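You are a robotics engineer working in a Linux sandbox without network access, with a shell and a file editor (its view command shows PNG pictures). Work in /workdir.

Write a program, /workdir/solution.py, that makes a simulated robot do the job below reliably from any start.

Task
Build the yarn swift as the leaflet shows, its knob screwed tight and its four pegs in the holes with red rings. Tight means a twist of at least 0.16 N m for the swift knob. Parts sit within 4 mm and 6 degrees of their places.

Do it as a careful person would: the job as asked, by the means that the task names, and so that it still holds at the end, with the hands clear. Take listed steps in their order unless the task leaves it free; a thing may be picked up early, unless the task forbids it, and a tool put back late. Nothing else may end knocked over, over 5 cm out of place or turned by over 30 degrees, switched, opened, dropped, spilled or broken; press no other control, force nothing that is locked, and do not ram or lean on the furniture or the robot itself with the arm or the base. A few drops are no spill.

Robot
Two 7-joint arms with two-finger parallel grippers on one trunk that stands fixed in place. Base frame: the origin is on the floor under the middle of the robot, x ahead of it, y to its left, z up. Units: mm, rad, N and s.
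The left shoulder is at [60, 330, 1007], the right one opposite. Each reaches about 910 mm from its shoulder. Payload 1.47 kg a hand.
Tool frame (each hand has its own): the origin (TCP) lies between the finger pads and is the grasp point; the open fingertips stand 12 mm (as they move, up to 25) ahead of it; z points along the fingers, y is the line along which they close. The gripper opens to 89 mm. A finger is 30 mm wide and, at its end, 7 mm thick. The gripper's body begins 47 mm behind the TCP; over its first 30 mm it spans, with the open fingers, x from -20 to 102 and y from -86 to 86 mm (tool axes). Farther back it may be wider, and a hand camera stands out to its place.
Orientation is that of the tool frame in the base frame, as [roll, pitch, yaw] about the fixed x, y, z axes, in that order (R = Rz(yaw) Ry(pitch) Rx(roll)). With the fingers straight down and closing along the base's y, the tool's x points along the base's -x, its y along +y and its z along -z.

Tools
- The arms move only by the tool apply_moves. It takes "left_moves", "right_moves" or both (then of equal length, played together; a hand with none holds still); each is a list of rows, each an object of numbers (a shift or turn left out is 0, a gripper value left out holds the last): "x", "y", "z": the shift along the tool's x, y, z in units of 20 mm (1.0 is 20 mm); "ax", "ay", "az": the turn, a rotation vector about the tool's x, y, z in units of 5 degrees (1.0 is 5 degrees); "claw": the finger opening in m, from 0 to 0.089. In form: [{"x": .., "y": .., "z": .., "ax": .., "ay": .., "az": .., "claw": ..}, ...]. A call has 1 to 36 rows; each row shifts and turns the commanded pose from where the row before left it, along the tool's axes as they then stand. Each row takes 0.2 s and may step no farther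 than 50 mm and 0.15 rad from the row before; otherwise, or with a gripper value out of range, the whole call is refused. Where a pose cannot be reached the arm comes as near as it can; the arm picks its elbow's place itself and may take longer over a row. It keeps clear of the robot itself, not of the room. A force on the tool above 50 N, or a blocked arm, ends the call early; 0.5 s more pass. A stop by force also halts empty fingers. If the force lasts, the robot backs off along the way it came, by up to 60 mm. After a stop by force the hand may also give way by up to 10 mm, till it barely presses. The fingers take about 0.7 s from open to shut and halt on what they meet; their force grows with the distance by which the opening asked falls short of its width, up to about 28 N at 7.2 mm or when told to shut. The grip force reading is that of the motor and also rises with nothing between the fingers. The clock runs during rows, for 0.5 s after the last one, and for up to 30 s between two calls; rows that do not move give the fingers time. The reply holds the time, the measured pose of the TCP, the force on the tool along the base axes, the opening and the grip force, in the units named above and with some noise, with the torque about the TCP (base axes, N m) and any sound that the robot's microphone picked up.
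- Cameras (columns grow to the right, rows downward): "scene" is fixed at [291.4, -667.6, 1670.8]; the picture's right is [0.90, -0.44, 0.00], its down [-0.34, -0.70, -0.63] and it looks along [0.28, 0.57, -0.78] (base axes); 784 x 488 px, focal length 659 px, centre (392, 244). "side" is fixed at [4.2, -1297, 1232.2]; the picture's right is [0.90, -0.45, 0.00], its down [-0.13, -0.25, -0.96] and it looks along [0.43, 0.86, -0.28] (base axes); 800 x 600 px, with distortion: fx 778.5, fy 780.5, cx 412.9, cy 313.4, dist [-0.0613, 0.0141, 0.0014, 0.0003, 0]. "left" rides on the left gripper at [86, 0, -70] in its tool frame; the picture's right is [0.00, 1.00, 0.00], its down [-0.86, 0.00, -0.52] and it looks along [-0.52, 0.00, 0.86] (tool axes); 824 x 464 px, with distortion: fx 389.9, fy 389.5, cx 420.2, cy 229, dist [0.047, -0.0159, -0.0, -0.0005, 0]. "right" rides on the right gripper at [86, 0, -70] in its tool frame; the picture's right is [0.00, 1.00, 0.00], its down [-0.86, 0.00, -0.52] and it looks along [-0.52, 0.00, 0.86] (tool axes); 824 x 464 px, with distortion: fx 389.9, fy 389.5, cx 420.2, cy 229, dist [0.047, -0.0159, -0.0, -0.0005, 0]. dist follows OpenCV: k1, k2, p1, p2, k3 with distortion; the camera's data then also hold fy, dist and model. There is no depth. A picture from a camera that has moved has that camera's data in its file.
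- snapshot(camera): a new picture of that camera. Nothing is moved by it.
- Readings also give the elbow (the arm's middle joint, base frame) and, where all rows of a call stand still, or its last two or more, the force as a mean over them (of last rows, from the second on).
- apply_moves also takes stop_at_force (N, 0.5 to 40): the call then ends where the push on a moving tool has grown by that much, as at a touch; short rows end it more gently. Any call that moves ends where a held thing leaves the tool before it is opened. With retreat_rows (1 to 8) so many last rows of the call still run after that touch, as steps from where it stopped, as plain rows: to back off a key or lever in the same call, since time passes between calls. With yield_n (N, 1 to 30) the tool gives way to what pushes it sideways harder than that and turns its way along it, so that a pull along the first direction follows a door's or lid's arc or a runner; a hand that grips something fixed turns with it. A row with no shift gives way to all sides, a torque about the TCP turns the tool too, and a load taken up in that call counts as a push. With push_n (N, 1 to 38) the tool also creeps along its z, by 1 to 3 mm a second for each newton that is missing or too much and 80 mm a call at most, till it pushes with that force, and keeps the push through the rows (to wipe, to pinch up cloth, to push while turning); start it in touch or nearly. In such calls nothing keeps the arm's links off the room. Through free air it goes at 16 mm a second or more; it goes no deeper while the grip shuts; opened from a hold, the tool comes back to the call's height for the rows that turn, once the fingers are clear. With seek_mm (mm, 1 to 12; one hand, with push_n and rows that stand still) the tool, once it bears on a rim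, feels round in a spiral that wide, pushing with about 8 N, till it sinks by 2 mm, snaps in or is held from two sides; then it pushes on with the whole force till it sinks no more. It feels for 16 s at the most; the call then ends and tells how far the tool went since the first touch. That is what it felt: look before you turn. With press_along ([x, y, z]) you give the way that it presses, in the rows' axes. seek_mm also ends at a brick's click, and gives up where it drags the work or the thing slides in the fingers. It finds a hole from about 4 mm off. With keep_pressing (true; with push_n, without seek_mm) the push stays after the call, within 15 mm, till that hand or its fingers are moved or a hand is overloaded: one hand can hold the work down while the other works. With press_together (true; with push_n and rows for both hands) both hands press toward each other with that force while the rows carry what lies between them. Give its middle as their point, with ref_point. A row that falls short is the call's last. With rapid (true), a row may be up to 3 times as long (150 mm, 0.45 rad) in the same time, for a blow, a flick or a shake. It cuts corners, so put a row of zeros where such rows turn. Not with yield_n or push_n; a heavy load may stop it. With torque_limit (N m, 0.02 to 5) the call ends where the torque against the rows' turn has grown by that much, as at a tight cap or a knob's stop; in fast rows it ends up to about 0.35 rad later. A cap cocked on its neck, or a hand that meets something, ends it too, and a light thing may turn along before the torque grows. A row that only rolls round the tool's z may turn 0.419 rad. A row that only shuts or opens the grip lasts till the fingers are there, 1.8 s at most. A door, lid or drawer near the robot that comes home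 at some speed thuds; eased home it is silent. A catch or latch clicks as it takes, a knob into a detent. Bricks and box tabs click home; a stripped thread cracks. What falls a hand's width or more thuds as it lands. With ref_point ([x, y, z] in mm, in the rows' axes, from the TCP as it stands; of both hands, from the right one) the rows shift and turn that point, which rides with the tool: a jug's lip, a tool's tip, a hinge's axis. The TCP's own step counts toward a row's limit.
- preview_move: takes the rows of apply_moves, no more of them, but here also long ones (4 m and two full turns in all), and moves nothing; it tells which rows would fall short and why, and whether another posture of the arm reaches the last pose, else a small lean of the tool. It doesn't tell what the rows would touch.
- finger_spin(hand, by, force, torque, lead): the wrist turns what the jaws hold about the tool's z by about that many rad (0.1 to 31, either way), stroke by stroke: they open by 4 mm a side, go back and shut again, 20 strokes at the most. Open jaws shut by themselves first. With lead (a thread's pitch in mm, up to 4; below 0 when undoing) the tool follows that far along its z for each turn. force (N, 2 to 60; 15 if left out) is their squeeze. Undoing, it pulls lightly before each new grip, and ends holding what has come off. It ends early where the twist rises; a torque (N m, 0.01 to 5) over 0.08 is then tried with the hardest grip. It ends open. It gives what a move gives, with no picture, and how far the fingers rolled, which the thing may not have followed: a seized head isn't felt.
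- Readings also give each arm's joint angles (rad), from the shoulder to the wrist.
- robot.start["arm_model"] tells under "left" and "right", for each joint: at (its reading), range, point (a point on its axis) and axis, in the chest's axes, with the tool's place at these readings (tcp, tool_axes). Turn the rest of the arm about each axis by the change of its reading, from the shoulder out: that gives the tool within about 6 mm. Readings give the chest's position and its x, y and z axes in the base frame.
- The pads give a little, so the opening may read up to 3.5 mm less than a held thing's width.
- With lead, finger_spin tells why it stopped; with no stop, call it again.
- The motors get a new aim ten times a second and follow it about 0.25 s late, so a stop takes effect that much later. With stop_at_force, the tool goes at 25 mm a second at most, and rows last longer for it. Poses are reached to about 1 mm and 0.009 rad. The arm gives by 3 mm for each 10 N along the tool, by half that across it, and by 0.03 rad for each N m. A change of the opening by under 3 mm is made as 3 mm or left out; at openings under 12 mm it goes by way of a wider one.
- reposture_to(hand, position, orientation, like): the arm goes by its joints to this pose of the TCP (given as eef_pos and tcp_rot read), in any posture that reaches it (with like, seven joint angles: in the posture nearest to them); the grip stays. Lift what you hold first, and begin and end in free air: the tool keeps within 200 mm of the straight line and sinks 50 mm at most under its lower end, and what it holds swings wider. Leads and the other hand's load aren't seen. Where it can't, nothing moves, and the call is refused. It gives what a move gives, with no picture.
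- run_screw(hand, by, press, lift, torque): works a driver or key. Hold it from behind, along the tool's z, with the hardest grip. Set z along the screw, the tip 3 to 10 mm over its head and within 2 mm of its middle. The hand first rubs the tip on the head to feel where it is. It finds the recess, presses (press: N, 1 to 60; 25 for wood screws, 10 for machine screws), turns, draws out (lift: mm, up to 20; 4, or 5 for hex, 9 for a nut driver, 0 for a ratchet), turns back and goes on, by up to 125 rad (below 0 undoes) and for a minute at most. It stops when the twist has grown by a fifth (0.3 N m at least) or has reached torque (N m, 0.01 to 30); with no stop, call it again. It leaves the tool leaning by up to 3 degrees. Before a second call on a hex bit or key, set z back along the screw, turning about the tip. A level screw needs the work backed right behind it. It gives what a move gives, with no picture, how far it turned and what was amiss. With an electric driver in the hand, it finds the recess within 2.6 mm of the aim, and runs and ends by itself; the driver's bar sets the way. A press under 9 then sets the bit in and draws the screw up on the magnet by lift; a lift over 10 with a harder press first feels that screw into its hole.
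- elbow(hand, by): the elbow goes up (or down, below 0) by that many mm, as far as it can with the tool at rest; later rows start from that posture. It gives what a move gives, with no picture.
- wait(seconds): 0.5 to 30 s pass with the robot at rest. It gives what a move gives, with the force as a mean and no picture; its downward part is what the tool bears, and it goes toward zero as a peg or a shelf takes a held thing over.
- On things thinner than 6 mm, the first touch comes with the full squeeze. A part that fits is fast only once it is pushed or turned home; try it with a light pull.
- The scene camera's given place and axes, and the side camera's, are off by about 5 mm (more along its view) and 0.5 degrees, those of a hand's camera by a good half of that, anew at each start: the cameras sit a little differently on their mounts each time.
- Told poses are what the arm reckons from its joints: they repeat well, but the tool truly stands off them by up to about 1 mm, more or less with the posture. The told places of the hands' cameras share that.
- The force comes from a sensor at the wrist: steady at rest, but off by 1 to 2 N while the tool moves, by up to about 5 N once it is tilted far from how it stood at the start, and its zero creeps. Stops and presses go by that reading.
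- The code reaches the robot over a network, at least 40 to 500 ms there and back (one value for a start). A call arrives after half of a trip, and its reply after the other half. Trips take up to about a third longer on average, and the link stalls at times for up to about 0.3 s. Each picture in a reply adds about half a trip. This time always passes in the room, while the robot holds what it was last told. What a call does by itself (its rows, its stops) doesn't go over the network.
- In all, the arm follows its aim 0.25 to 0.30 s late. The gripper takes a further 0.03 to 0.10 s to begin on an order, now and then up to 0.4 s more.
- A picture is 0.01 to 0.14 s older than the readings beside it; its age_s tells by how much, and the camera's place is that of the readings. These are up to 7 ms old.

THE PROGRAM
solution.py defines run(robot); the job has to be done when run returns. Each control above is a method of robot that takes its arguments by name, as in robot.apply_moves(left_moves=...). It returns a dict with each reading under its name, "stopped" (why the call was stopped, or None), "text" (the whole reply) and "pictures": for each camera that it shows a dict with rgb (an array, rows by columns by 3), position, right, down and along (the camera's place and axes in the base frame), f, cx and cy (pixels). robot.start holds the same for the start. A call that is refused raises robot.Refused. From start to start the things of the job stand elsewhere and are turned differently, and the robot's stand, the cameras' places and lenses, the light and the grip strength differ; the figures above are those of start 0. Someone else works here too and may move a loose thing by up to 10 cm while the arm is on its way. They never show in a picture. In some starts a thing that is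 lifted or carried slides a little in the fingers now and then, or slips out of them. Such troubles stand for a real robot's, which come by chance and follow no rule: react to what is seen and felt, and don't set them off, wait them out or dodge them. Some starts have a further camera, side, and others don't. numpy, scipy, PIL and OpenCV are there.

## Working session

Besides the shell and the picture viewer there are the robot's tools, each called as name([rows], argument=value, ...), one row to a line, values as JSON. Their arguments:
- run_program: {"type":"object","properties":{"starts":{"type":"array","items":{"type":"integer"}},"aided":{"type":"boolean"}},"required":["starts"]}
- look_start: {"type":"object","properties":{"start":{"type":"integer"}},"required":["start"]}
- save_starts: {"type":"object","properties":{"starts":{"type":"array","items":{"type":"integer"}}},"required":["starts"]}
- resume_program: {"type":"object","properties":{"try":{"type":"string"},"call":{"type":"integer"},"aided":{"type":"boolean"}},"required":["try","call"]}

Start 0 reads:
t: 0.0
left_eef_pos: [457.5, 192.4, 1025.4]
left_tcp_rot: [-3.141, 0.0, 3.14]
left_contact_force: [0.0, 0.0, 0.0]
left_wrist_torque: [0.0, 0.0, 0.0]
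left_opening: 88.8
left_gripper_force: 0.0
left_joint angles: [1.302, -0.314, -0.855, 2.073, -0.244, 1.285, -2.601]
left_elbow: [82.9, 395.9, 1295.6]
right_eef_pos: [352.5, -603.7, 1046.9]
right_tcp_rot: [3.141, 0.0, -3.141]
right_contact_force: [0.0, 0.0, 0.0]
right_wrist_torque: [0.0, 0.0, 0.0]
right_opening: 88.8
right_gripper_force: 0.1
right_joint angles: [-0.916, -0.271, 0.145, 2.087, 0.038, 1.321, 2.354]
right_elbow: [49.0, -302.8, 1303.0]
chest position: [-0.2, -0.1, 1007.0]
chest axes: [[1.0, -0.0002, 0.0], [0.0002, 1.0, 0.0], [0.0, 0.0, 1.0]]
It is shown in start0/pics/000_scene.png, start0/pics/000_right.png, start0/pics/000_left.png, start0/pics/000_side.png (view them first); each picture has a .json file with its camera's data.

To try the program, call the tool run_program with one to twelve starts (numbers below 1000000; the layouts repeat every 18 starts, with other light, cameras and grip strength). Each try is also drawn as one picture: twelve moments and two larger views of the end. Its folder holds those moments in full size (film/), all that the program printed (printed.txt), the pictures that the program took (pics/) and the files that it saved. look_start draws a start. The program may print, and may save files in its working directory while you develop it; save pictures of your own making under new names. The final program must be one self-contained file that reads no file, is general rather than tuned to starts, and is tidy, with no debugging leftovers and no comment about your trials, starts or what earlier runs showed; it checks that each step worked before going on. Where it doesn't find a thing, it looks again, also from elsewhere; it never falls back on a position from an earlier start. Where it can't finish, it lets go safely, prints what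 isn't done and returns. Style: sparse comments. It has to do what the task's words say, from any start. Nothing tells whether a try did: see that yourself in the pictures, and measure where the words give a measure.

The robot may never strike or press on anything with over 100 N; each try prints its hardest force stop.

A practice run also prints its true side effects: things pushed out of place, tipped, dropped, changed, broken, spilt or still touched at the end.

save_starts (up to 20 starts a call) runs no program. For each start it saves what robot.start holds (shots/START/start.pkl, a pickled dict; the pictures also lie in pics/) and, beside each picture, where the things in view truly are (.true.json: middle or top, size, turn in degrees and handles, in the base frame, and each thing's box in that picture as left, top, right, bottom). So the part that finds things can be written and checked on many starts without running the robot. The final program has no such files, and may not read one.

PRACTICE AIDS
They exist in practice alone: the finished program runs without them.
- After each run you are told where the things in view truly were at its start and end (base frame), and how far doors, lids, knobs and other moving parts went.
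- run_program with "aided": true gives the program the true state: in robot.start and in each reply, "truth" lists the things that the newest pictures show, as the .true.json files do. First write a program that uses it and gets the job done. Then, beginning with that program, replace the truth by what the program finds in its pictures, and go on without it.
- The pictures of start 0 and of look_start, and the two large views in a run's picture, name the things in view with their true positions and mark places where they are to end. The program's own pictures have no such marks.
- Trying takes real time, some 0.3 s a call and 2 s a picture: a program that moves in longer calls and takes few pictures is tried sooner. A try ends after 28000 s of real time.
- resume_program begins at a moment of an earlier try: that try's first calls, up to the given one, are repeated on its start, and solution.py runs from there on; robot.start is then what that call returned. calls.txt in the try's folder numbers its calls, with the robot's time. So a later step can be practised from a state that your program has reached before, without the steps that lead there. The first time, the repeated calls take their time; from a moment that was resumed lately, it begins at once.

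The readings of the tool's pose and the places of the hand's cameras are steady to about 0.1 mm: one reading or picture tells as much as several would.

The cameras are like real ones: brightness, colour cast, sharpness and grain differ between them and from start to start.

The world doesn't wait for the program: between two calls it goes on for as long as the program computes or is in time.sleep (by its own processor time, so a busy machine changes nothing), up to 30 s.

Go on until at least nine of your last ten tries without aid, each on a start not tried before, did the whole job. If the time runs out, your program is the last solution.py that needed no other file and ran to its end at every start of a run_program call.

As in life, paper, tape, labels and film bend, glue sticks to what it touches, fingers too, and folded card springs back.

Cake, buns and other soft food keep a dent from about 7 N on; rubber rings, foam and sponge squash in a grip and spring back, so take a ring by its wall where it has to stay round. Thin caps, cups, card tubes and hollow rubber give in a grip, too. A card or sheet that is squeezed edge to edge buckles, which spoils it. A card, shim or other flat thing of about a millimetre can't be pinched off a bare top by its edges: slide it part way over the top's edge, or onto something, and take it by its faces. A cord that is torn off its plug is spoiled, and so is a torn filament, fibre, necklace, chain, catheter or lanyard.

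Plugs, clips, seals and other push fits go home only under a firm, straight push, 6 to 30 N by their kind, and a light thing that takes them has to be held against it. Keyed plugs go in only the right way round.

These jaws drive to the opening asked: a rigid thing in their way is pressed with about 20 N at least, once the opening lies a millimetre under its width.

```bash
cd /workdir; ls -laR . | head -50; cat start0/pics/*.json; nproc; free -g; python3 -V
```

```text
.:
total 16
drwxr-xr-x  4 agent agent 4096 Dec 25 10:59 .
drwxr-xr-x 22 root  root  4096 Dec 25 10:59 ..
drwxr-xr-x  2 agent agent 4096 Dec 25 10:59 pics
drwxr-xr-x  3 agent agent 4096 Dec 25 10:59 start0

./pics:
total 8
drwxr-xr-x 2 agent agent 4096 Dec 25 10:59 .
drwxr-xr-x 4 agent agent 4096 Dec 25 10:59 ..

./start0:
total 12
drwxr-xr-x 3 agent agent 4096 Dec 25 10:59 .
drwxr-xr-x 4 agent agent 4096 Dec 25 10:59 ..
drwxr-xr-x 2 agent agent 4096 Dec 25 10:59 pics

./start0/pics:
total 2368
drwxr-xr-x 2 agent agent   4096 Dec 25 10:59 .
drwxr-xr-x 3 agent agent   4096 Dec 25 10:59 ..
-rw-r--r-- 1 agent agent    268 Jan  1  1970 000_left.json
-rw-r--r-- 1 agent agent 562413 Jan  1  1970 000_left.png
-rw-r--r-- 1 agent agent    268 Jan  1  1970 000_right.json
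-rw-r--r-- 1 agent agent 497215 Jan  1  1970 000_right.png
-rw-r--r-- 1 agent agent    196 Jan  1  1970 000_scene.json
-rw-r--r-- 1 agent agent 580478 Jan  1  1970 000_scene.png
-rw-r--r-- 1 agent agent    274 Jan  1  1970 000_side.json
-rw-r--r-- 1 agent agent 753479 Jan  1  1970 000_side.png
{"position": [370.6, 192.0, 1095.3], "right": [0.0012, 1.0, -0.002], "down": [0.8557, 0.0001, 0.5174], "along": [0.5174, -0.0024, -0.8557], "f": 389.9, "cx": 420.2, "cy": 229.0, "fy": 389.5, "dist": [0.047, -0.0159, -0.0, -0.0005, 0], "model": "radial", "age_s": 0.03}{"position": [266.0, -603.8, 1117.2], "right": [-0.0003, 1.0, -0.0023], "down": [0.856, 0.0015, 0.517], "along": [0.517, -0.0017, -0.856], "f": 389.9, "cx": 420.2, "cy": 229.0, "fy": 389.5, "dist": [0.047, -0.0159, -0.0, -0.0005, 0], "model": "radial", "age_s": 0.026}{"position": [291.4, -667.6, 1670.8], "right": [0.8978, -0.4404, 0.0], "down": [-0.3418, -0.6969, -0.6304], "along": [0.2776, 0.566, -0.7763], "f": 658.8, "cx": 392.0, "cy": 244.0, "age_s": 0.109}{"position": [4.2, -1297.0, 1232.2], "right": [0.8952, -0.4456, 0.0], "down": [-0.1262, -0.2534, -0.9591], "along": [0.4274, 0.8586, -0.2831], "f": 778.5, "cx": 412.9, "cy": 313.4, "fy": 780.5, "dist": [-0.0613, 0.0141, 0.0014, 0.0003, 0], "model": "radial", "age_s": 0.078}2
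               total        used        free      shared  buff/cache   available
Mem:               3           0           3           0           0           3
Swap:              0           0           0
Python 3.13.15
```

View /workdir/start0/pics/000_scene.png

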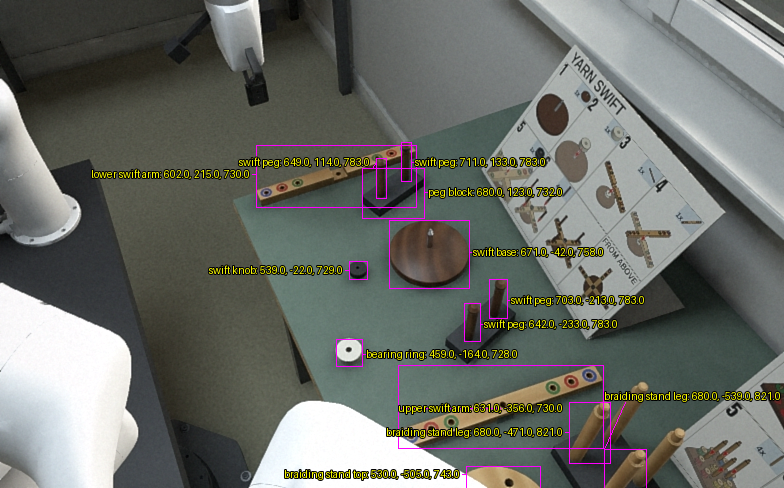

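View /workdir/start0/pics/000_right.png

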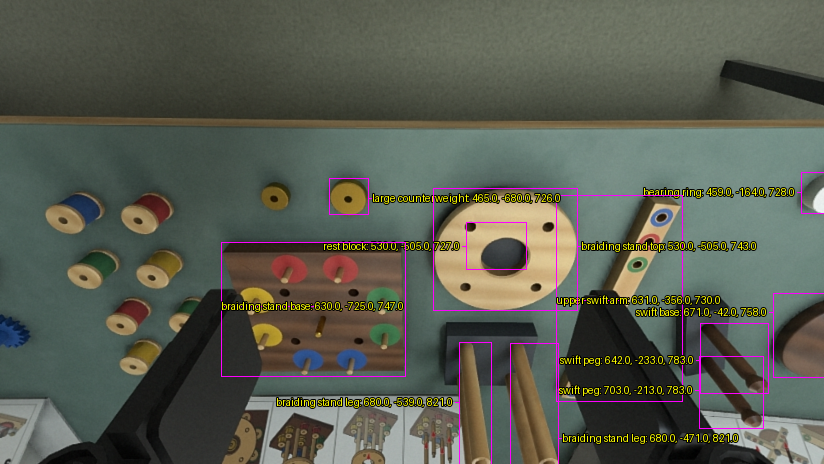

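View /workdir/start0/pics/000_left.png

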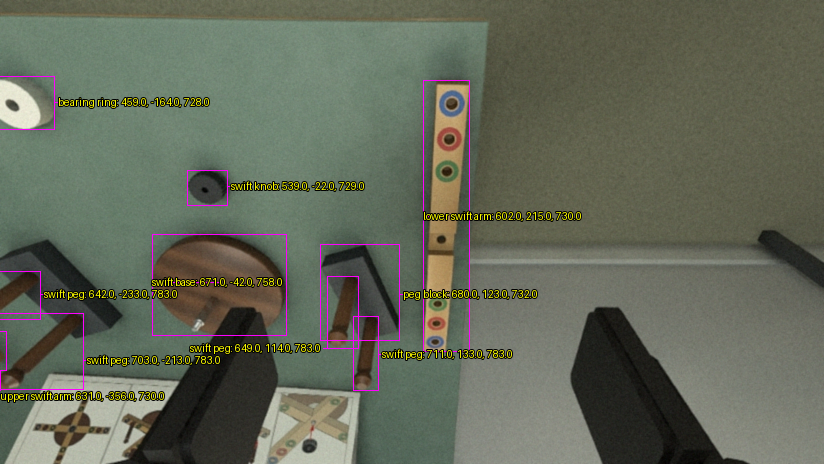

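View /workdir/start0/pics/000_side.png

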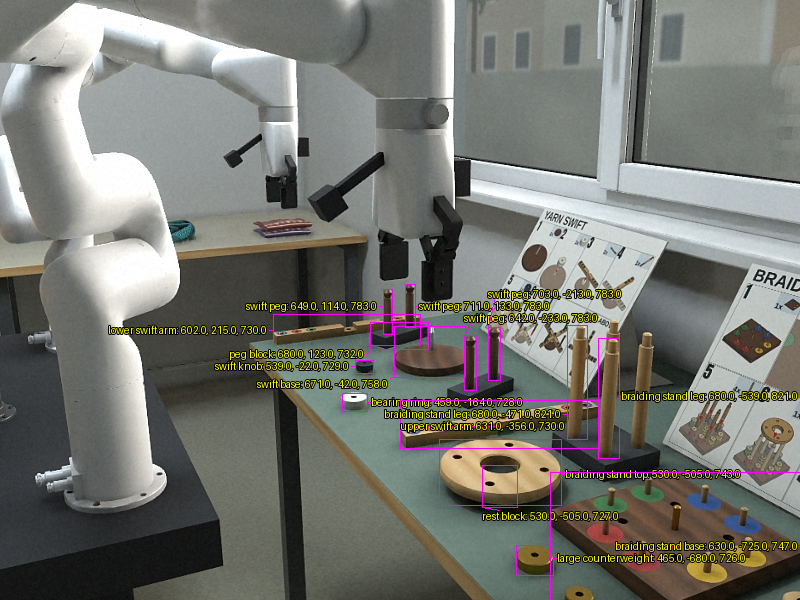

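save_starts(starts=[0,1,2,3,4,5,6,7,8,9,10,11,12,13,14,15,16,17])

```text
shots/0: start.pkl, pics/000_scene.true.json, pics/000_right.true.json, pics/000_left.true.json, pics/000_side.true.json
shots/1: start.pkl, pics/000_scene.true.json, pics/000_right.true.json, pics/000_left.true.json, pics/000_side.true.json
shots/2: start.pkl, pics/000_scene.true.json, pics/000_right.true.json, pics/000_left.true.json, pics/000_side.true.json
shots/3: start.pkl, pics/000_scene.true.json, pics/000_right.true.json, pics/000_left.true.json, pics/000_side.true.json
shots/4: start.pkl, pics/000_scene.true.json, pics/000_right.true.json, pics/000_left.true.json, pics/000_side.true.json
shots/5: start.pkl, pics/000_scene.true.json, pics/000_right.true.json, pics/000_left.true.json, pics/000_side.true.json
shots/6: start.pkl, pics/000_scene.true.json, pics/000_right.true.json, pics/000_left.true.json, pics/000_side.true.json
shots/7: start.pkl, pics/000_scene.true.json, pics/000_right.true.json, pics/000_left.true.json, pics/000_side.true.json
shots/8: start.pkl, pics/000_scene.true.json, pics/000_right.true.json, pics/000_left.true.json, pics/000_side.true.json
shots/9: start.pkl, pics/000_scene.true.json, pics/000_right.true.json, pics/000_left.true.json, pics/000_side.true.json
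shots/10: start.pkl, pics/000_scene.true.json, pics/000_right.true.json, pics/000_left.true.json, pics/000_side.true.json
shots/11: start.pkl, pics/000_scene.true.json, pics/000_right.true.json, pics/000_left.true.json, pics/000_side.true.json
shots/12: start.pkl, pics/000_scene.true.json, pics/000_right.true.json, pics/000_left.true.json, pics/000_side.true.json
shots/13: start.pkl, pics/000_scene.true.json, pics/000_right.true.json, pics/000_left.true.json, pics/000_side.true.json
shots/14: start.pkl, pics/000_scene.true.json, pics/000_right.true.json, pics/000_left.true.json, pics/000_side.true.json
shots/15: start.pkl, pics/000_scene.true.json, pics/000_right.true.json, pics/000_left.true.json, pics/000_side.true.json
shots/16: start.pkl, pics/000_scene.true.json, pics/000_right.true.json, pics/000_left.true.json, pics/000_side.true.json
shots/17: start.pkl, pics/000_scene.true.json, pics/000_right.true.json, pics/000_left.true.json, pics/000_side.true.json
```

```bash
cd /workdir; ls shots/0 shots/0/pics; cat shots/0/pics/000_scene.true.json; echo; cat shots/0/pics/000_left.true.json; python3 -c "
import pickle
s=pickle.load(open('shots/0/start.pkl','rb'))
for k,v in s.items():
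    if k=='pictures':
        for c,p in v.items(): print(c,{a:(b if a!='rgb' else b.shape) for a,b in p.items()})
    else: print(k,v)
"; pip list 2>/dev/null
```

```text
shots/0:
pics
start.pkl

shots/0/pics:
000_left.json
000_left.png
000_left.true.json
000_right.json
000_right.png
000_right.true.json
000_scene.json
000_scene.png
000_scene.true.json
000_side.json
000_side.png
000_side.true.json
{"time_s": 0.0, "things": [{"name": "swift base", "centre": [671.0, -42.0, 758.0], "size": [144.0, 144.0, 76.0], "yaw": -115.0, "tilt": 0, "foot_top_z": [720.0, 796.0], "box": [389, 220, 469, 288]}, {"name": "bearing ring", "centre": [459.0, -164.0, 728.0], "size": [42.0, 42.0, 16.0], "yaw": 111.0, "tilt": 0, "foot_top_z": [720.0, 736.0], "box": [336, 339, 362, 366]}, {"name": "lower swift arm", "centre": [602.0, 215.0, 730.0], "size": [330.0, 28.0, 20.0], "yaw": -2.0, "tilt": 0, "foot_top_z": [720.0, 740.0], "box": [256, 145, 416, 207]}, {"name": "upper swift arm", "centre": [631.0, -356.0, 730.0], "size": [330.0, 28.0, 20.0], "yaw": -7.0, "tilt": 0, "foot_top_z": [720.0, 740.0], "box": [398, 365, 603, 448]}, {"name": "swift peg", "centre": [649.0, 114.0, 783.0], "size": [19.0, 19.0, 106.0], "yaw": -73.0, "tilt": 0, "foot_top_z": [730.0, 836.0], "box": [376, 158, 386, 198]}, {"name": "swift peg", "centre": [711.0, 133.0, 783.0], "size": [19.0, 19.0, 106.0], "yaw": -73.0, "tilt": 0, "foot_top_z": [730.0, 836.0], "box": [401, 142, 411, 181]}, {"name": "swift peg", "centre": [642.0, -233.0, 783.0], "size": [19.0, 19.0, 106.0], "yaw": -72.0, "tilt": 0, "foot_top_z": [730.0, 836.0], "box": [464, 303, 480, 341]}, {"name": "swift peg", "centre": [703.0, -213.0, 783.0], "size": [19.0, 19.0, 106.0], "yaw": -72.0, "tilt": 0, "foot_top_z": [730.0, 836.0], "box": [489, 279, 507, 318]}, {"name":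 "swift knob", "centre": [539.0, -22.0, 729.0], "size": [32.0, 32.0, 18.0], "yaw": 76.0, "tilt": 0, "foot_top_z": [720.0, 738.0], "box": [349, 261, 367, 279]}, {"name": "large counterweight", "centre": [465.0, -680.0, 726.0], "size": [40.0, 40.0, 13.0], "yaw": -90.0, "tilt": 0, "foot_top_z": [720.0, 733.0]}, {"name": "braiding stand top", "centre": [530.0, -505.0, 743.0], "size": [162.0, 162.0, 18.0], "yaw": -90.0, "tilt": 0, "foot_top_z": [734.0, 752.0], "box": [466, 466, 540, 488]}, {"name": "peg block", "centre": [680.0, 123.0, 732.0], "size": [50.0, 120.0, 24.0], "yaw": -73.0, "tilt": 0, "foot_top_z": [720.0, 744.0], "box": [362, 168, 424, 218]}, {"name": "rest block", "centre": [530.0, -505.0, 727.0], "size": [90.0, 90.0, 14.0], "yaw": -90.0, "tilt": 0, "foot_top_z": [720.0, 734.0]}, {"name": "braiding stand leg", "centre": [680.0, -539.0, 821.0], "size": [19.0, 19.0, 186.0], "yaw": -90.0, "tilt": 0, "foot_top_z": [728.0, 914.0], "box": [604, 449, 646, 488]}, {"name": "braiding stand leg", "centre": [680.0, -471.0, 821.0], "size": [19.0, 19.0, 186.0], "yaw": -90.0, "tilt": 0, "foot_top_z": [728.0, 914.0], "box": [569, 402, 610, 463]}, {"name": "braiding stand base", "centre": [630.0, -725.0, 747.0], "size": [204.0, 204.0, 54.0], "yaw": -90.0, "tilt": 0, "foot_top_z": [720.0, 774.0]}]}
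{"time_s": 0.0, "things": [{"name": "swift base", "centre": [671.0, -42.0, 758.0], "size": [144.0, 144.0, 76.0], "yaw": -115.0, "tilt": 0, "foot_top_z": [720.0, 796.0], "box": [152, 234, 286, 335]}, {"name": "bearing ring", "centre": [459.0, -164.0, 728.0], "size": [42.0, 42.0, 16.0], "yaw": 111.0, "tilt": 0, "foot_top_z": [720.0, 736.0], "box": [-11, 76, 54, 129]}, {"name": "lower swift arm", "centre": [602.0, 215.0, 730.0], "size": [330.0, 28.0, 20.0], "yaw": -2.0, "tilt": 0, "foot_top_z": [720.0, 740.0], "box": [423, 80, 469, 351]}, {"name": "upper swift arm", "centre": [631.0, -356.0, 730.0], "size": [330.0, 28.0, 20.0], "yaw": -7.0, "tilt": 0, "foot_top_z": [720.0, 740.0], "box": [-11, 331, 6, 370]}, {"name": "swift peg", "centre": [649.0, 114.0, 783.0], "size": [19.0, 19.0, 106.0], "yaw": -73.0, "tilt": 0, "foot_top_z": [730.0, 836.0], "box": [327, 276, 358, 348]}, {"name": "swift peg", "centre": [711.0, 133.0, 783.0], "size": [19.0, 19.0, 106.0], "yaw": -73.0, "tilt": 0, "foot_top_z": [730.0, 836.0], "box": [353, 316, 378, 390]}, {"name": "swift peg", "centre": [642.0, -233.0, 783.0], "size": [19.0, 19.0, 106.0], "yaw": -72.0, "tilt": 0, "foot_top_z": [730.0, 836.0], "box": [-11, 271, 40, 319]}, {"name": "swift peg", "centre": [703.0, -213.0, 783.0], "size": [19.0, 19.0, 106.0], "yaw": -72.0, "tilt": 0, "foot_top_z": [730.0, 836.0], "box": [-3, 313, 83, 389]}, {"name": "swift knob", "centre": [539.0, -22.0, 729.0], "size": [32.0, 32.0, 18.0], "yaw": 76.0, "tilt": 0, "foot_top_z": [720.0, 738.0], "box": [187, 170, 227, 205]}, {"name": "large counterweight", "centre": [465.0, -680.0, 726.0], "size": [40.0, 40.0, 13.0], "yaw": -90.0, "tilt": 0, "foot_top_z": [720.0, 733.0]}, {"name": "braiding stand top", "centre": [530.0, -505.0, 743.0], "size": [162.0, 162.0, 18.0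], "yaw": -90.0, "tilt": 0, "foot_top_z": [734.0, 752.0]}, {"name": "peg block", "centre": [680.0, 123.0, 732.0], "size": [50.0, 120.0, 24.0], "yaw": -73.0, "tilt": 0, "foot_top_z": [720.0, 744.0], "box": [320, 244, 399, 340]}, {"name": "rest block", "centre": [530.0, -505.0, 727.0], "size": [90.0, 90.0, 14.0], "yaw": -90.0, "tilt": 0, "foot_top_z": [720.0, 734.0]}, {"name": "braiding stand leg", "centre": [680.0, -539.0, 821.0], "size": [19.0, 19.0, 186.0], "yaw": -90.0, "tilt": 0, "foot_top_z": [728.0, 914.0]}, {"name": "braiding stand leg", "centre": [680.0, -471.0, 821.0], "size": [19.0, 19.0, 186.0], "yaw": -90.0, "tilt": 0, "foot_top_z": [728.0, 914.0]}, {"name": "braiding stand base", "centre": [630.0, -725.0, 747.0], "size": [204.0, 204.0, 54.0], "yaw": -90.0, "tilt": 0, "foot_top_z": [720.0, 774.0]}]}stopped None
text t: 0.0
left_eef_pos: [457.5, 192.4, 1025.4]
left_tcp_rot: [-3.141, 0.0, 3.14]
left_contact_force: [0.0, 0.0, 0.0]
left_wrist_torque: [0.0, 0.0, 0.0]
left_opening: 88.8
left_gripper_force: 0.0
left_joint angles: [1.302, -0.314, -0.855, 2.073, -0.244, 1.285, -2.601]
left_elbow: [82.9, 395.9, 1295.6]
right_eef_pos: [352.5, -603.7, 1046.9]
right_tcp_rot: [3.141, 0.0, -3.141]
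right_contact_force: [0.0, 0.0, 0.0]
right_wrist_torque: [0.0, 0.0, 0.0]
right_opening: 88.8
right_gripper_force: 0.1
right_joint angles: [-0.916, -0.271, 0.145, 2.087, 0.038, 1.321, 2.354]
right_elbow: [49.0, -302.8, 1303.0]
chest position: [-0.2, -0.1, 1007.0]
chest axes: [[1.0, -0.0002, 0.0], [0.0002, 1.0, 0.0], [0.0, 0.0, 1.0]]
t 0.0
left_eef_pos [457.5, 192.4, 1025.4]
left_tcp_rot [-3.141, 0.0, 3.14]
left_contact_force [0.0, 0.0, 0.0]
left_wrist_torque [0.0, 0.0, 0.0]
left_opening 88.8
left_gripper_force 0.0
left_joint angles [1.302, -0.314, -0.855, 2.073, -0.244, 1.285, -2.601]
left_elbow [82.9, 395.9, 1295.6]
right_eef_pos [352.5, -603.7, 1046.9]
right_tcp_rot [3.141, 0.0, -3.141]
right_contact_force [0.0, 0.0, 0.0]
right_wrist_torque [0.0, 0.0, 0.0]
right_opening 88.8
right_gripper_force 0.1
right_joint angles [-0.916, -0.271, 0.145, 2.087, 0.038, 1.321, 2.354]
right_elbow [49.0, -302.8, 1303.0]
chest position [-0.2, -0.1, 1007.0]
chest axes [[1.0, -0.0002, 0.0], [0.0002, 1.0, 0.0], [0.0, 0.0, 1.0]]
scene {'position': array([ 291.4, -667.6, 1670.8]), 'right': array([ 0.8978, -0.4404,  0.    ]), 'down': array([-0.3418, -0.6969, -0.6304]), 'along': array([ 0.2776,  0.566 , -0.7763]), 'f': 658.8, 'cx': 392.0, 'cy': 244.0, 'age_s': 0.109, 'rgb': (488, 784, 3)}
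right {'position': array([ 266. , -603.8, 1117.2]), 'right': array([-3.0e-04,  1.0e+00, -2.3e-03]), 'down': array([0.856 , 0.0015, 0.517 ]), 'along': array([ 0.517 , -0.0017, -0.856 ]), 'f': 389.9, 'cx': 420.2, 'cy': 229.0, 'fy': 389.5, 'dist': array([ 0.047 , -0.0159, -0.    , -0.0005,  0.    ]), 'model': 'radial', 'age_s': 0.026, 'rgb': (464, 824, 3)}
left {'position': array([ 370.6,  192. , 1095.3]), 'right': array([ 0.0012,  1.    , -0.002 ]), 'down': array([8.557e-01, 1.000e-04, 5.174e-01]), 'along': array([ 0.5174, -0.0024, -0.8557]), 'f': 389.9, 'cx': 420.2, 'cy': 229.0, 'fy': 389.5, 'dist': array([ 0.047 , -0.0159, -0.    , -0.0005,  0.    ]), 'model': 'radial', 'age_s': 0.03, 'rgb': (464, 824, 3)}
side {'position': array([    4.2, -1297. ,  1232.2]), 'right': array([ 0.8952, -0.4456,  0.    ]), 'down': array([-0.1262, -0.2534, -0.9591]), 'along': array([ 0.4274,  0.8586, -0.2831]), 'f': 778.5, 'cx': 412.9, 'cy': 313.4, 'fy': 780.5, 'dist': array([-0.0613,  0.0141,  0.0014,  0.0003,  0.    ]), 'model': 'radial', 'age_s': 0.078, 'rgb': (600, 800, 3)}
arm_model {'left': {'at': [1.30167, -0.31364, -0.85486, 2.07415, -0.24487, 1.28491, -2.60054], 'range': [[-3.05433, 3.05433], [-2.02458, 2.05949], [-3.05433, 3.05433], [-0.05236, 3.15905], [-3.05433, 3.05433], [-1.65806, 3.10669], [-3.05433, 3.05433]], 'point': [[60.0, 330.0, 0.0], [60.0, 330.0, 0.0], [36.0, 417.1, 278.7], [82.9, 396.1, 289.3], [392.3, 231.8, 265.1], [392.3, 231.8, 265.1], [457.4, 192.6, 168.1]], 'axis': [[0.0, 0.0, -1.0], [0.964, 0.266, 0.0], [0.0821, -0.2974, -0.9512], [0.4418, 0.8664, -0.2328], [-0.8221, 0.4949, 0.2814], [0.5157, 0.8568, -0.0001], [-0.0005, 0.0004, 1.0]], 'slides': [False, False, False, False, False, False, False], 'tcp': [457.5, 192.5, 18.3], 'tool_axes': [[-1.0, 0.0008, -0.0005],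 [0.0008, 1.0, -0.0004], [0.0005, -0.0004, -1.0]]}, 'right': {'at': [-0.91682, -0.27, 0.14486, 2.08776, 0.03927, 1.32069, 2.35393], 'range': [[-3.05433, 3.05433], [-2.02458, 2.05949], [-3.05433, 3.05433], [-0.05236, 3.15905], [-3.05433, 3.05433], [-1.65806, 3.10669], [-3.05433, 3.05433]], 'point': [[60.0, -330.0, 0.0], [60.0, -330.0, 0.0], [12.5, -268.0, 282.4], [48.9, -303.1, 296.2], [298.9, -549.6, 286.7], [298.9, -549.6, 286.7], [352.6, -603.4, 189.7]], 'axis': [[0.0, 0.0, 1.0], [0.7937, 0.6083, 0.0], [-0.1622, 0.2117, 0.9638], [0.7008, 0.7123, -0.0385], [0.6841, -0.6863, -0.247], [0.7082, 0.706, -0.0005], [0.0, -0.0007, -1.0]], 'slides': [False, False, False, False, False, False, False], 'tcp': [352.6, -603.5, 39.9], 'tool_axes': [[-1.0, -0.0007, 0.0], [-0.0007, 1.0, -0.0007], [0.0, -0.0007, -1.0]]}}
```

```bash
cd /workdir; cat > /tmp/list.py <<'E'
import pickle,json,glob,sys
import numpy as np
for i in range(18):
    s=pickle.load(open(f'shots/{i}/start.pkl','rb'))
    print('== start',i,s['left_eef_pos'],s['right_eef_pos'],list(s['pictures']), s['chest position'], 'scene',s['pictures']['scene']['position'], s['pictures']['left']['f'],s['pictures']['left']['rgb'].shape)
    seen={}
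    for f in glob.glob(f'shots/{i}/pics/*.true.json'):
        for t in json.load(open(f))['things']:
            seen[(t['name'],tuple(t['centre']))]=t
    for k in sorted(seen):
        t=seen[k]
        print('   ',t['name'],t['centre'],t['size'],t['yaw'],t['tilt'],t['foot_top_z'],{a:b for a,b in t.items() if a not in('name','centre','size','yaw','tilt','foot_top_z','box')})
E
python3 /tmp/list.py > /tmp/l.txt; wc /tmp/l.txt; grep -E "==|swift|bearing|peg block" /tmp/l.txt | sed 's/\.0//g; s/{}//'
```

```text
  273  3846 24651 /tmp/l.txt
== start 0 [457.5, 192.4, 1025.4] [352.5, -603.7, 1046.9] ['scene', 'right', 'left', 'side'] [-0.2, -0.1, 1007] scene [ 291.4 -667.6 1670.8] 389.9 (464, 824, 3)
    bearing ring [459, -164, 728] [42, 42, 16] 111 0 [720, 736] 
    lower swift arm [602, 215, 730] [330, 28, 20] -2 0 [720, 740] 
    peg block [680, 123, 732] [50, 120, 24] -73 0 [720, 744] 
    swift base [671, -42, 758] [144, 144, 76] -115 0 [720, 796] 
    swift knob [539, -22, 729] [32, 32, 18] 76 0 [720, 738] 
    swift peg [642, -233, 783] [19, 19, 106] -72 0 [730, 836] 
    swift peg [649, 114, 783] [19, 19, 106] -73 0 [730, 836] 
    swift peg [703, -213, 783] [19, 19, 106] -72 0 [730, 836] 
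    swift peg [711, 133, 783] [19, 19, 106] -73 0 [730, 836] 
    upper swift arm [631, -356, 730] [330, 28, 20] -7 0 [720, 740] 
== start 1 [387.5, 54, 1074.4] [423.1, -370, 1072.5] ['scene', 'right', 'left', 'side'] [-0, 0.1, 1007] scene [ 278.6 -843.4 1361.5] 389.9 (464, 824, 3)
    bearing ring [343, -21, 728] [42, 42, 16] -171 0 [720, 736] 
    lower swift arm [472, 112, 730] [330, 28, 20] 2 0 [720, 740] 
    peg block [471, 22, 732] [50, 120, 24] -74 0 [720, 744] 
    peg block [496, -287, 732] [50, 120, 24] -86 0 [720, 744] 
    swift base [543, -128, 758] [144, 144, 76] -10 0 [720, 796] 
    swift knob [361, -319, 729] [32, 32, 18] 53 0 [720, 738] 
    swift peg [441, 13, 783] [19, 19, 106] -74 0 [730, 836] 
    swift peg [465, -289, 783] [19, 19, 106] -86 0 [730, 836] 
    swift peg [502, 31, 783] [19, 19, 106] -74 0 [730, 836] 
    swift peg [528, -285, 783] [19, 19, 106] -86 0 [730, 836] 
    upper swift arm [538, -397, 730] [330, 28, 20] -180 0 [720, 740] 
== start 2 [424.1, 184.6, 1016.4] [434.8, -157.4, 1060.3] ['scene', 'right', 'left', 'side'] [-0.1, 0.3, 1007.1] scene [ 857.2  508.4 1539.6] 389.9 (464, 824, 3)
    bearing ring [409, -25, 728] [42, 42, 16] -122 0 [720, 736] 
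    lower swift arm [529, 255, 730] [330, 28, 20] 3 0 [720, 740] 
    peg block [470, 69, 732] [50, 120, 24] -67 0 [720, 744] 
    peg block [598, -153, 732] [50, 120, 24] -92 0 [720, 744] 
    swift base [633, -35, 758] [144, 144, 76] 91 0 [720, 796] 
    swift knob [435, -146, 729] [32, 32, 18] -111 0 [720, 738] 
    swift peg [440, 56, 783] [19, 19, 106] -67 0 [730, 836] 
    swift peg [499, 82, 783] [19, 19, 106] -67 0 [730, 836] 
    swift peg [566, -152, 783] [19, 19, 106] -92 0 [730, 836] 
    swift peg [630, -154, 783] [19, 19, 106] -92 0 [730, 836] 
    upper swift arm [630, -305, 730] [330, 28, 20] 2 0 [720, 740] 
== start 3 [548.1, 221.3, 969.4] [440.6, -141.3, 994.6] ['scene', 'right', 'left', 'side'] [-0.1, -0.1, 1006.9] scene [ 982.  -479.5 1495.6] 389.9 (464, 824, 3)
    bearing ring [386, -39, 728] [42, 42, 16] -164 0 [720, 736] 
    lower swift arm [526, 206, 730] [330, 28, 20] -3 0 [720, 740] 
    peg block [541, -187, 732] [50, 120, 24] -71 0 [720, 744] 
    peg block [664, 108, 732] [50, 120, 24] -62 0 [720, 744] 
    swift base [558, -45, 758] [144, 144, 76] 10 0 [720, 796] 
    swift knob [445, 89, 729] [32, 32, 18] 102 0 [720, 738] 
    swift peg [511, -197, 783] [19, 19, 106] -71 0 [730, 836] 
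    swift peg [571, -176, 783] [19, 19, 106] -71 0 [730, 836] 
    swift peg [636, 93, 783] [19, 19, 106] -62 0 [730, 836] 
    swift peg [692, 124, 783] [19, 19, 106] -62 0 [730, 836] 
    upper swift arm [556, -350, 730] [330, 28, 20] -3 0 [720, 740] 
== start 4 [488, 81.3, 973.2] [414, -279.9, 1064.5] ['scene', 'right', 'left', 'side'] [-0, 0.1, 1007] scene [ 258.2 -768.7 1313.9] 389.9 (464, 824, 3)
    bearing ring [433, -36, 728] [42, 42, 16] -123 0 [720, 736] 
    lower swift arm [584, 110, 730] [330, 28, 20] 2 0 [720, 740] 
    peg block [564, -268, 732] [50, 120, 24] -79 0 [720, 744] 
    peg block [586, 43, 732] [50, 120, 24] -91 0 [720, 744] 
    swift base [617, -94, 758] [144, 144, 76] 89 0 [720, 796] 
    swift knob [452, -274, 729] [32, 32, 18] 85 0 [720, 738] 
    swift peg [533, -274, 783] [19, 19, 106] -79 0 [730, 836] 
    swift peg [554, 43, 783] [19, 19, 106] -91 0 [730, 836] 
    swift peg [596, -262, 783] [19, 19, 106] -79 0 [730, 836] 
    swift peg [618, 42, 783] [19, 19, 106] -91 0 [730, 836] 
    upper swift arm [579, -340, 730] [330, 28, 20] -1 0 [720, 740] 
== start 5 [411.2, 212.7, 1068.1] [436.5, -153.2, 1014] ['scene', 'right', 'left', 'side'] [0.2, -0.1, 1006.9] scene [ 112.3 -692.2 1370.5] 389.9 (464, 824, 3)
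    bearing ring [428, 73, 728] [42, 42, 16] -85 0 [720, 736] 
    lower swift arm [568, 186, 730] [330, 28, 20] 175 0 [720, 740] 
    peg block [511, -213, 732] [50, 120, 24] -107 0 [720, 744] 
    peg block [582, 104, 732] [50, 120, 24] -76 0 [720, 744] 
    swift base [591, -53, 758] [144, 144, 76] 142 0 [720, 796] 
    swift knob [368, -19, 729] [32, 32, 18] 114 0 [720, 738] 
    swift peg [480, -203, 783] [19, 19, 106] -107 0 [730, 836] 
    swift peg [541, -222, 783] [19, 19, 106] -107 0 [730, 836] 
    swift peg [551, 97, 783] [19, 19, 106] -76 0 [730, 836] 
    swift peg [613, 112, 783] [19, 19, 106] -76 0 [730, 836] 
    upper swift arm [615, -317, 730] [330, 28, 20] 5 0 [720, 740] 
== start 6 [493.3, 175.9, 975.1] [569.5, -266.5, 1008.9] ['scene', 'right', 'left', 'side'] [-0.2, 0, 1007.1] scene [ 953.4  476.6 1313.3] 389.9 (464, 824, 3)
    bearing ring [610, -35, 728] [42, 42, 16] 104 0 [720, 736] 
    lower swift arm [526, 219, 730] [330, 28, 20] 179 0 [720, 740] 
    peg block [507, -190, 732] [50, 120, 24] -95 0 [720, 744] 
    peg block [597, 112, 732] [50, 120, 24] -126 0 [720, 744] 
    swift base [472, -66, 758] [144, 144, 76] -89 0 [720, 796] 
    swift knob [603, -106, 729] [32, 32, 18] 20 0 [720, 738] 
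    swift peg [475, -187, 783] [19, 19, 106] -95 0 [730, 836] 
    swift peg [539, -192, 783] [19, 19, 106] -95 0 [730, 836] 
    swift peg [571, 130, 783] [19, 19, 106] -126 0 [730, 836] 
    swift peg [623, 93, 783] [19, 19, 106] -126 0 [730, 836] 
    upper swift arm [483, -318, 730] [330, 28, 20] -20 0 [720, 740] 
== start 7 [473.7, 639.1, 1055.9] [388.3, -252.1, 1074] ['scene', 'right', 'left', 'side'] [-0, 0.1, 1007.2] scene [ 765.4  857.8 1524.7] 389.9 (464, 824, 3)
    bearing ring [488, 63, 728] [42, 42, 16] 74 0 [720, 736] 
    lower swift arm [554, 146, 730] [330, 28, 20] -1 0 [720, 740] 
    peg block [647, -260, 732] [50, 120, 24] -84 0 [720, 744] 
    swift base [595, -78, 758] [144, 144, 76] 178 0 [720, 796] 
    swift knob [596, -191, 729] [32, 32, 18] 147 0 [720, 738] 
    swift peg [591, 80, 783] [19, 19, 106] -103 0 [730, 836] 
    swift peg [615, -263, 783] [19, 19, 106] -84 0 [730, 836] 
    swift peg [653, 66, 783] [19, 19, 106] -103 0 [730, 836] 
    swift peg [679, -256, 783] [19, 19, 106] -84 0 [730, 836] 
    upper swift arm [415, -145, 730] [330, 28, 20] -96 0 [720, 740] 
== start 8 [442.8, 135.6, 1034.5] [475, -290.8, 1018.1] ['scene', 'right', 'left', 'side'] [-0.1, -0.1, 1006.9] scene [   -4.3 -1078.   1520.8] 389.9 (464, 824, 3)
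    bearing ring [453, -135, 728] [42, 42, 16] -89 0 [720, 736] 
    lower swift arm [598, 152, 730] [330, 28, 20] 0 0 [720, 740] 
    peg block [490, -199, 732] [50, 120, 24] -88 0 [720, 744] 
    peg block [590, -49, 732] [50, 120, 24] -58 0 [720, 744] 
    swift base [427, 6, 758] [144, 144, 76] 179 0 [720, 796] 
    swift knob [639, -169, 729] [32, 32, 18] -37 0 [720, 738] 
    swift peg [458, -200, 783] [19, 19, 106] -88 0 [730, 836] 
    swift peg [522, -198, 783] [19, 19, 106] -88 0 [730, 836] 
    swift peg [563, -66, 783] [19, 19, 106] -58 0 [730, 836] 
    swift peg [617, -32, 783] [19, 19, 106] -58 0 [730, 836] 
    upper swift arm [524, -347, 730] [330, 28, 20] 157 0 [720, 740] 
== start 9 [443.6, 132.2, 979.8] [422.3, -188.9, 1041.5] ['scene', 'right', 'left', 'side'] [0.1, -0.1, 1006.9] scene [ 389.5  628.8 1320.3] 389.9 (464, 824, 3)
    bearing ring [528, 134, 728] [42, 42, 16] 11 0 [720, 736] 
    lower swift arm [589, 212, 730] [330, 28, 20] 0 0 [720, 740] 
    peg block [614, -219, 732] [50, 120, 24] -91 0 [720, 744] 
    peg block [650, 102, 732] [50, 120, 24] -111 0 [720, 744] 
    swift base [602, -63, 758] [144, 144, 76] 156 0 [720, 796] 
    swift knob [456, -94, 729] [32, 32, 18] 76 0 [720, 738] 
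    swift peg [582, -218, 783] [19, 19, 106] -91 0 [730, 836] 
    swift peg [620, 113, 783] [19, 19, 106] -111 0 [730, 836] 
    swift peg [646, -219, 783] [19, 19, 106] -91 0 [730, 836] 
    swift peg [680, 90, 783] [19, 19, 106] -111 0 [730, 836] 
    upper swift arm [577, -332, 730] [330, 28, 20] 15 0 [720, 740] 
== start 10 [510, 113.2, 966.8] [398, -235.5, 1053.5] ['scene', 'right', 'left', 'side'] [0.1, -0.1, 1007] scene [  219.3 -1043.9  1606.5] 389.9 (464, 824, 3)
    bearing ring [494, -62, 728] [42, 42, 16] 142 0 [720, 736] 
    lower swift arm [597, 143, 730] [330, 28, 20] -3 0 [720, 740] 
    peg block [564, 62, 732] [50, 120, 24] -74 0 [720, 744] 
    peg block [637, -278, 732] [50, 120, 24] -84 0 [720, 744] 
    swift base [674, -105, 758] [144, 144, 76] 133 0 [720, 796] 
    swift knob [487, -202, 729] [32, 32, 18] 165 0 [720, 738] 
    swift peg [533, 53, 783] [19, 19, 106] -74 0 [730, 836] 
    swift peg [595, 70, 783] [19, 19, 106] -74 0 [730, 836] 
    swift peg [605, -281, 783] [19, 19, 106] -84 0 [730, 836] 
    swift peg [668, -274, 783] [19, 19, 106] -84 0 [730, 836] 
    upper swift arm [619, -400, 730] [330, 28, 20] -9 0 [720, 740] 
== start 11 [565.1, 210.3, 973.9] [426.9, -179, 1058.1] ['scene', 'right', 'left', 'side'] [0.1, -0.1, 1007.1] scene [ 862.1 -695.4 1847.3] 389.9 (464, 824, 3)
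    bearing ring [583, 198, 728] [42, 42, 16] -33 0 [720, 736] 
    lower swift arm [661, 18, 730] [330, 28, 20] 89 0 [720, 740] 
    peg block [501, 99, 732] [50, 120, 24] -74 0 [720, 744] 
    peg block [579, -205, 732] [50, 120, 24] -91 0 [720, 744] 
    swift base [548, -60, 758] [144, 144, 76] -87 0 [720, 796] 
    swift knob [389, 59, 729] [32, 32, 18] 27 0 [720, 738] 
    swift peg [470, 90, 783] [19, 19, 106] -74 0 [730, 836] 
    swift peg [532, 108, 783] [19, 19, 106] -74 0 [730, 836] 
    swift peg [547, -205, 783] [19, 19, 106] -91 0 [730, 836] 
    swift peg [611, -206, 783] [19, 19, 106] -91 0 [730, 836] 
    upper swift arm [554, -301, 730] [330, 28, 20] -169 0 [720, 740] 
== start 12 [428.2, 176.1, 1037.1] [465.7, -254.8, 1021.6] ['scene', 'right', 'left', 'side'] [-0.1, 0, 1007.2] scene [ 957.   563.7 1788.9] 389.9 (464, 824, 3)
    bearing ring [401, -205, 728] [42, 42, 16] -160 0 [720, 736] 
    lower swift arm [535, 157, 730] [330, 28, 20] -3 0 [720, 740] 
    peg block [553, -236, 732] [50, 120, 24] -103 0 [720, 744] 
    peg block [648, 59, 732] [50, 120, 24] -100 0 [720, 744] 
    swift base [569, -80, 758] [144, 144, 76] -75 0 [720, 796] 
    swift knob [430, 68, 729] [32, 32, 18] 34 0 [720, 738] 
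    swift peg [522, -229, 783] [19, 19, 106] -103 0 [730, 836] 
    swift peg [584, -243, 783] [19, 19, 106] -103 0 [730, 836] 
    swift peg [617, 65, 783] [19, 19, 106] -100 0 [730, 836] 
    swift peg [680, 54, 783] [19, 19, 106] -100 0 [730, 836] 
    upper swift arm [577, -334, 730] [330, 28, 20] 175 0 [720, 740] 
== start 13 [442.4, 299.9, 1029.4] [443.3, -131.2, 994.6] ['scene', 'right', 'left', 'side'] [-0, -0.2, 1007] scene [ 496.6  715.  1345.8] 389.9 (464, 824, 3)
    bearing ring [706, 91, 728] [42, 42, 16] -126 0 [720, 736] 
    lower swift arm [603, 293, 730] [330, 28, 20] 0 0 [720, 740] 
    peg block [596, 209, 732] [50, 120, 24] -113 0 [720, 744] 
    peg block [670, -112, 732] [50, 120, 24] -92 0 [720, 744] 
    swift base [570, 32, 758] [144, 144, 76] -74 0 [720, 796] 
    swift knob [559, -107, 729] [32, 32, 18] -2 0 [720, 738] 
    swift peg [567, 221, 783] [19, 19, 106] -113 0 [730, 836] 
    swift peg [626, 197, 783] [19, 19, 106] -113 0 [730, 836] 
    swift peg [638, -111, 783] [19, 19, 106] -92 0 [730, 836] 
    swift peg [702, -113, 783] [19, 19, 106] -92 0 [730, 836] 
    upper swift arm [562, -236, 730] [330, 28, 20] -179 0 [720, 740] 
== start 14 [542.9, 167.5, 977.6] [428.9, -174.1, 1013.1] ['scene', 'right', 'left', 'side'] [0.1, 0.1, 1007.1] scene [ 177.8 -910.3 1653.6] 389.9 (464, 824, 3)
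    bearing ring [487, -279, 728] [42, 42, 16] -13 0 [720, 736] 
    lower swift arm [633, 162, 730] [330, 28, 20] -6 0 [720, 740] 
    peg block [648, -257, 732] [50, 120, 24] -90 0 [720, 744] 
    peg block [692, 63, 732] [50, 120, 24] -93 0 [720, 744] 
    swift base [616, -87, 758] [144, 144, 76] 70 0 [720, 796] 
    swift knob [473, -75, 729] [32, 32, 18] -140 0 [720, 738] 
    swift peg [616, -257, 783] [19, 19, 106] -90 0 [730, 836] 
    swift peg [660, 65, 783] [19, 19, 106] -93 0 [730, 836] 
    swift peg [680, -257, 783] [19, 19, 106] -90 0 [730, 836] 
    swift peg [724, 62, 783] [19, 19, 106] -93 0 [730, 836] 
    upper swift arm [592, -362, 730] [330, 28, 20] -171 0 [720, 740] 
== start 15 [511, 186.4, 965.6] [430.8, -169.5, 1066] ['scene', 'right', 'left', 'side'] [0, -0.1, 1007] scene [ 258.5 -645.2 1504.7] 389.9 (464, 824, 3)
    bearing ring [437, -267, 728] [42, 42, 16] 168 0 [720, 736] 
    lower swift arm [561, 207, 730] [330, 28, 20] -4 0 [720, 740] 
    peg block [568, -233, 732] [50, 120, 24] -76 0 [720, 744] 
    peg block [663, 99, 732] [50, 120, 24] -80 0 [720, 744] 
    swift base [554, -72, 758] [144, 144, 76] 10 0 [720, 796] 
    swift knob [401, 17, 729] [32, 32, 18] 53 0 [720, 738] 
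    swift peg [536, -241, 783] [19, 19, 106] -76 0 [730, 836] 
    swift peg [599, -226, 783] [19, 19, 106] -76 0 [730, 836] 
    swift peg [631, 93, 783] [19, 19, 106] -80 0 [730, 836] 
    swift peg [694, 104, 783] [19, 19, 106] -80 0 [730, 836] 
    upper swift arm [569, -357, 730] [330, 28, 20] -169 0 [720, 740] 
== start 16 [434.4, 161.1, 1061.3] [414.9, -204.8, 1051.3] ['scene', 'right', 'left', 'side'] [-0.1, -0, 1006.9] scene [ 364.2 -616.  1422.7] 389.9 (464, 824, 3)
    bearing ring [524, 52, 728] [42, 42, 16] -162 0 [720, 736] 
    lower swift arm [648, 243, 730] [330, 28, 20] 1 0 [720, 740] 
    peg block [613, 156, 732] [50, 120, 24] -113 0 [720, 744] 
    peg block [712, -176, 732] [50, 120, 24] -93 0 [720, 744] 
    swift base [683, -1, 758] [144, 144, 76] -80 0 [720, 796] 
    swift knob [503, -154, 729] [32, 32, 18] -45 0 [720, 738] 
    swift peg [584, 169, 783] [19, 19, 106] -113 0 [730, 836] 
    swift peg [643, 144, 783] [19, 19, 106] -113 0 [730, 836] 
    swift peg [680, -174, 783] [19, 19, 106] -93 0 [730, 836] 
    swift peg [743, -178, 783] [19, 19, 106] -93 0 [730, 836] 
    upper swift arm [646, -290, 730] [330, 28, 20] 2 0 [720, 740] 
== start 17 [459.5, 55, 1006.4] [472, -356.3, 1053.4] ['scene', 'right', 'left', 'side'] [-0, 0.1, 1007] scene [ 721.3 -654.4 1531.2] 389.9 (464, 824, 3)
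    bearing ring [519, 1, 728] [42, 42, 16] 80 0 [720, 736] 
    lower swift arm [544, 148, 730] [330, 28, 20] 6 0 [720, 740] 
    peg block [642, 59, 732] [50, 120, 24] -94 0 [720, 744] 
    peg block [652, -268, 732] [50, 120, 24] -86 0 [720, 744] 
    swift base [419, -134, 758] [144, 144, 76] 79 0 [720, 796] 
    swift knob [640, -431, 729] [32, 32, 18] -120 0 [720, 738] 
    swift peg [610, 62, 783] [19, 19, 106] -94 0 [730, 836] 
    swift peg [620, -271, 783] [19, 19, 106] -86 0 [730, 836] 
    swift peg [674, 57, 783] [19, 19, 106] -94 0 [730, 836] 
    swift peg [684, -266, 783] [19, 19, 106] -86 0 [730, 836] 
    upper swift arm [541, -334, 730] [330, 28, 20] -3 0 [720, 740] 
```

```bash
cd /workdir; mkdir -p v; python3 -c "
from PIL import Image
import numpy as np
for k in range(2):
    W=Image.new('RGB',(660*3,411*3))
    for i in range(9):
        im=Image.open(f'shots/{k*9+i}/pics/000_scene.png').convert('RGB').resize((660,411))
        W.paste(im,((i%3)*660,(i//3)*411))
    W.save(f'v/scenes{k}.png')
im=Image.open('shots/0/pics/000_scene.png').crop((470,30,740,350)).resize((1080,1280),Image.BICUBIC);im.save('v/leaf.png')
"
```

```text
(no output)
```

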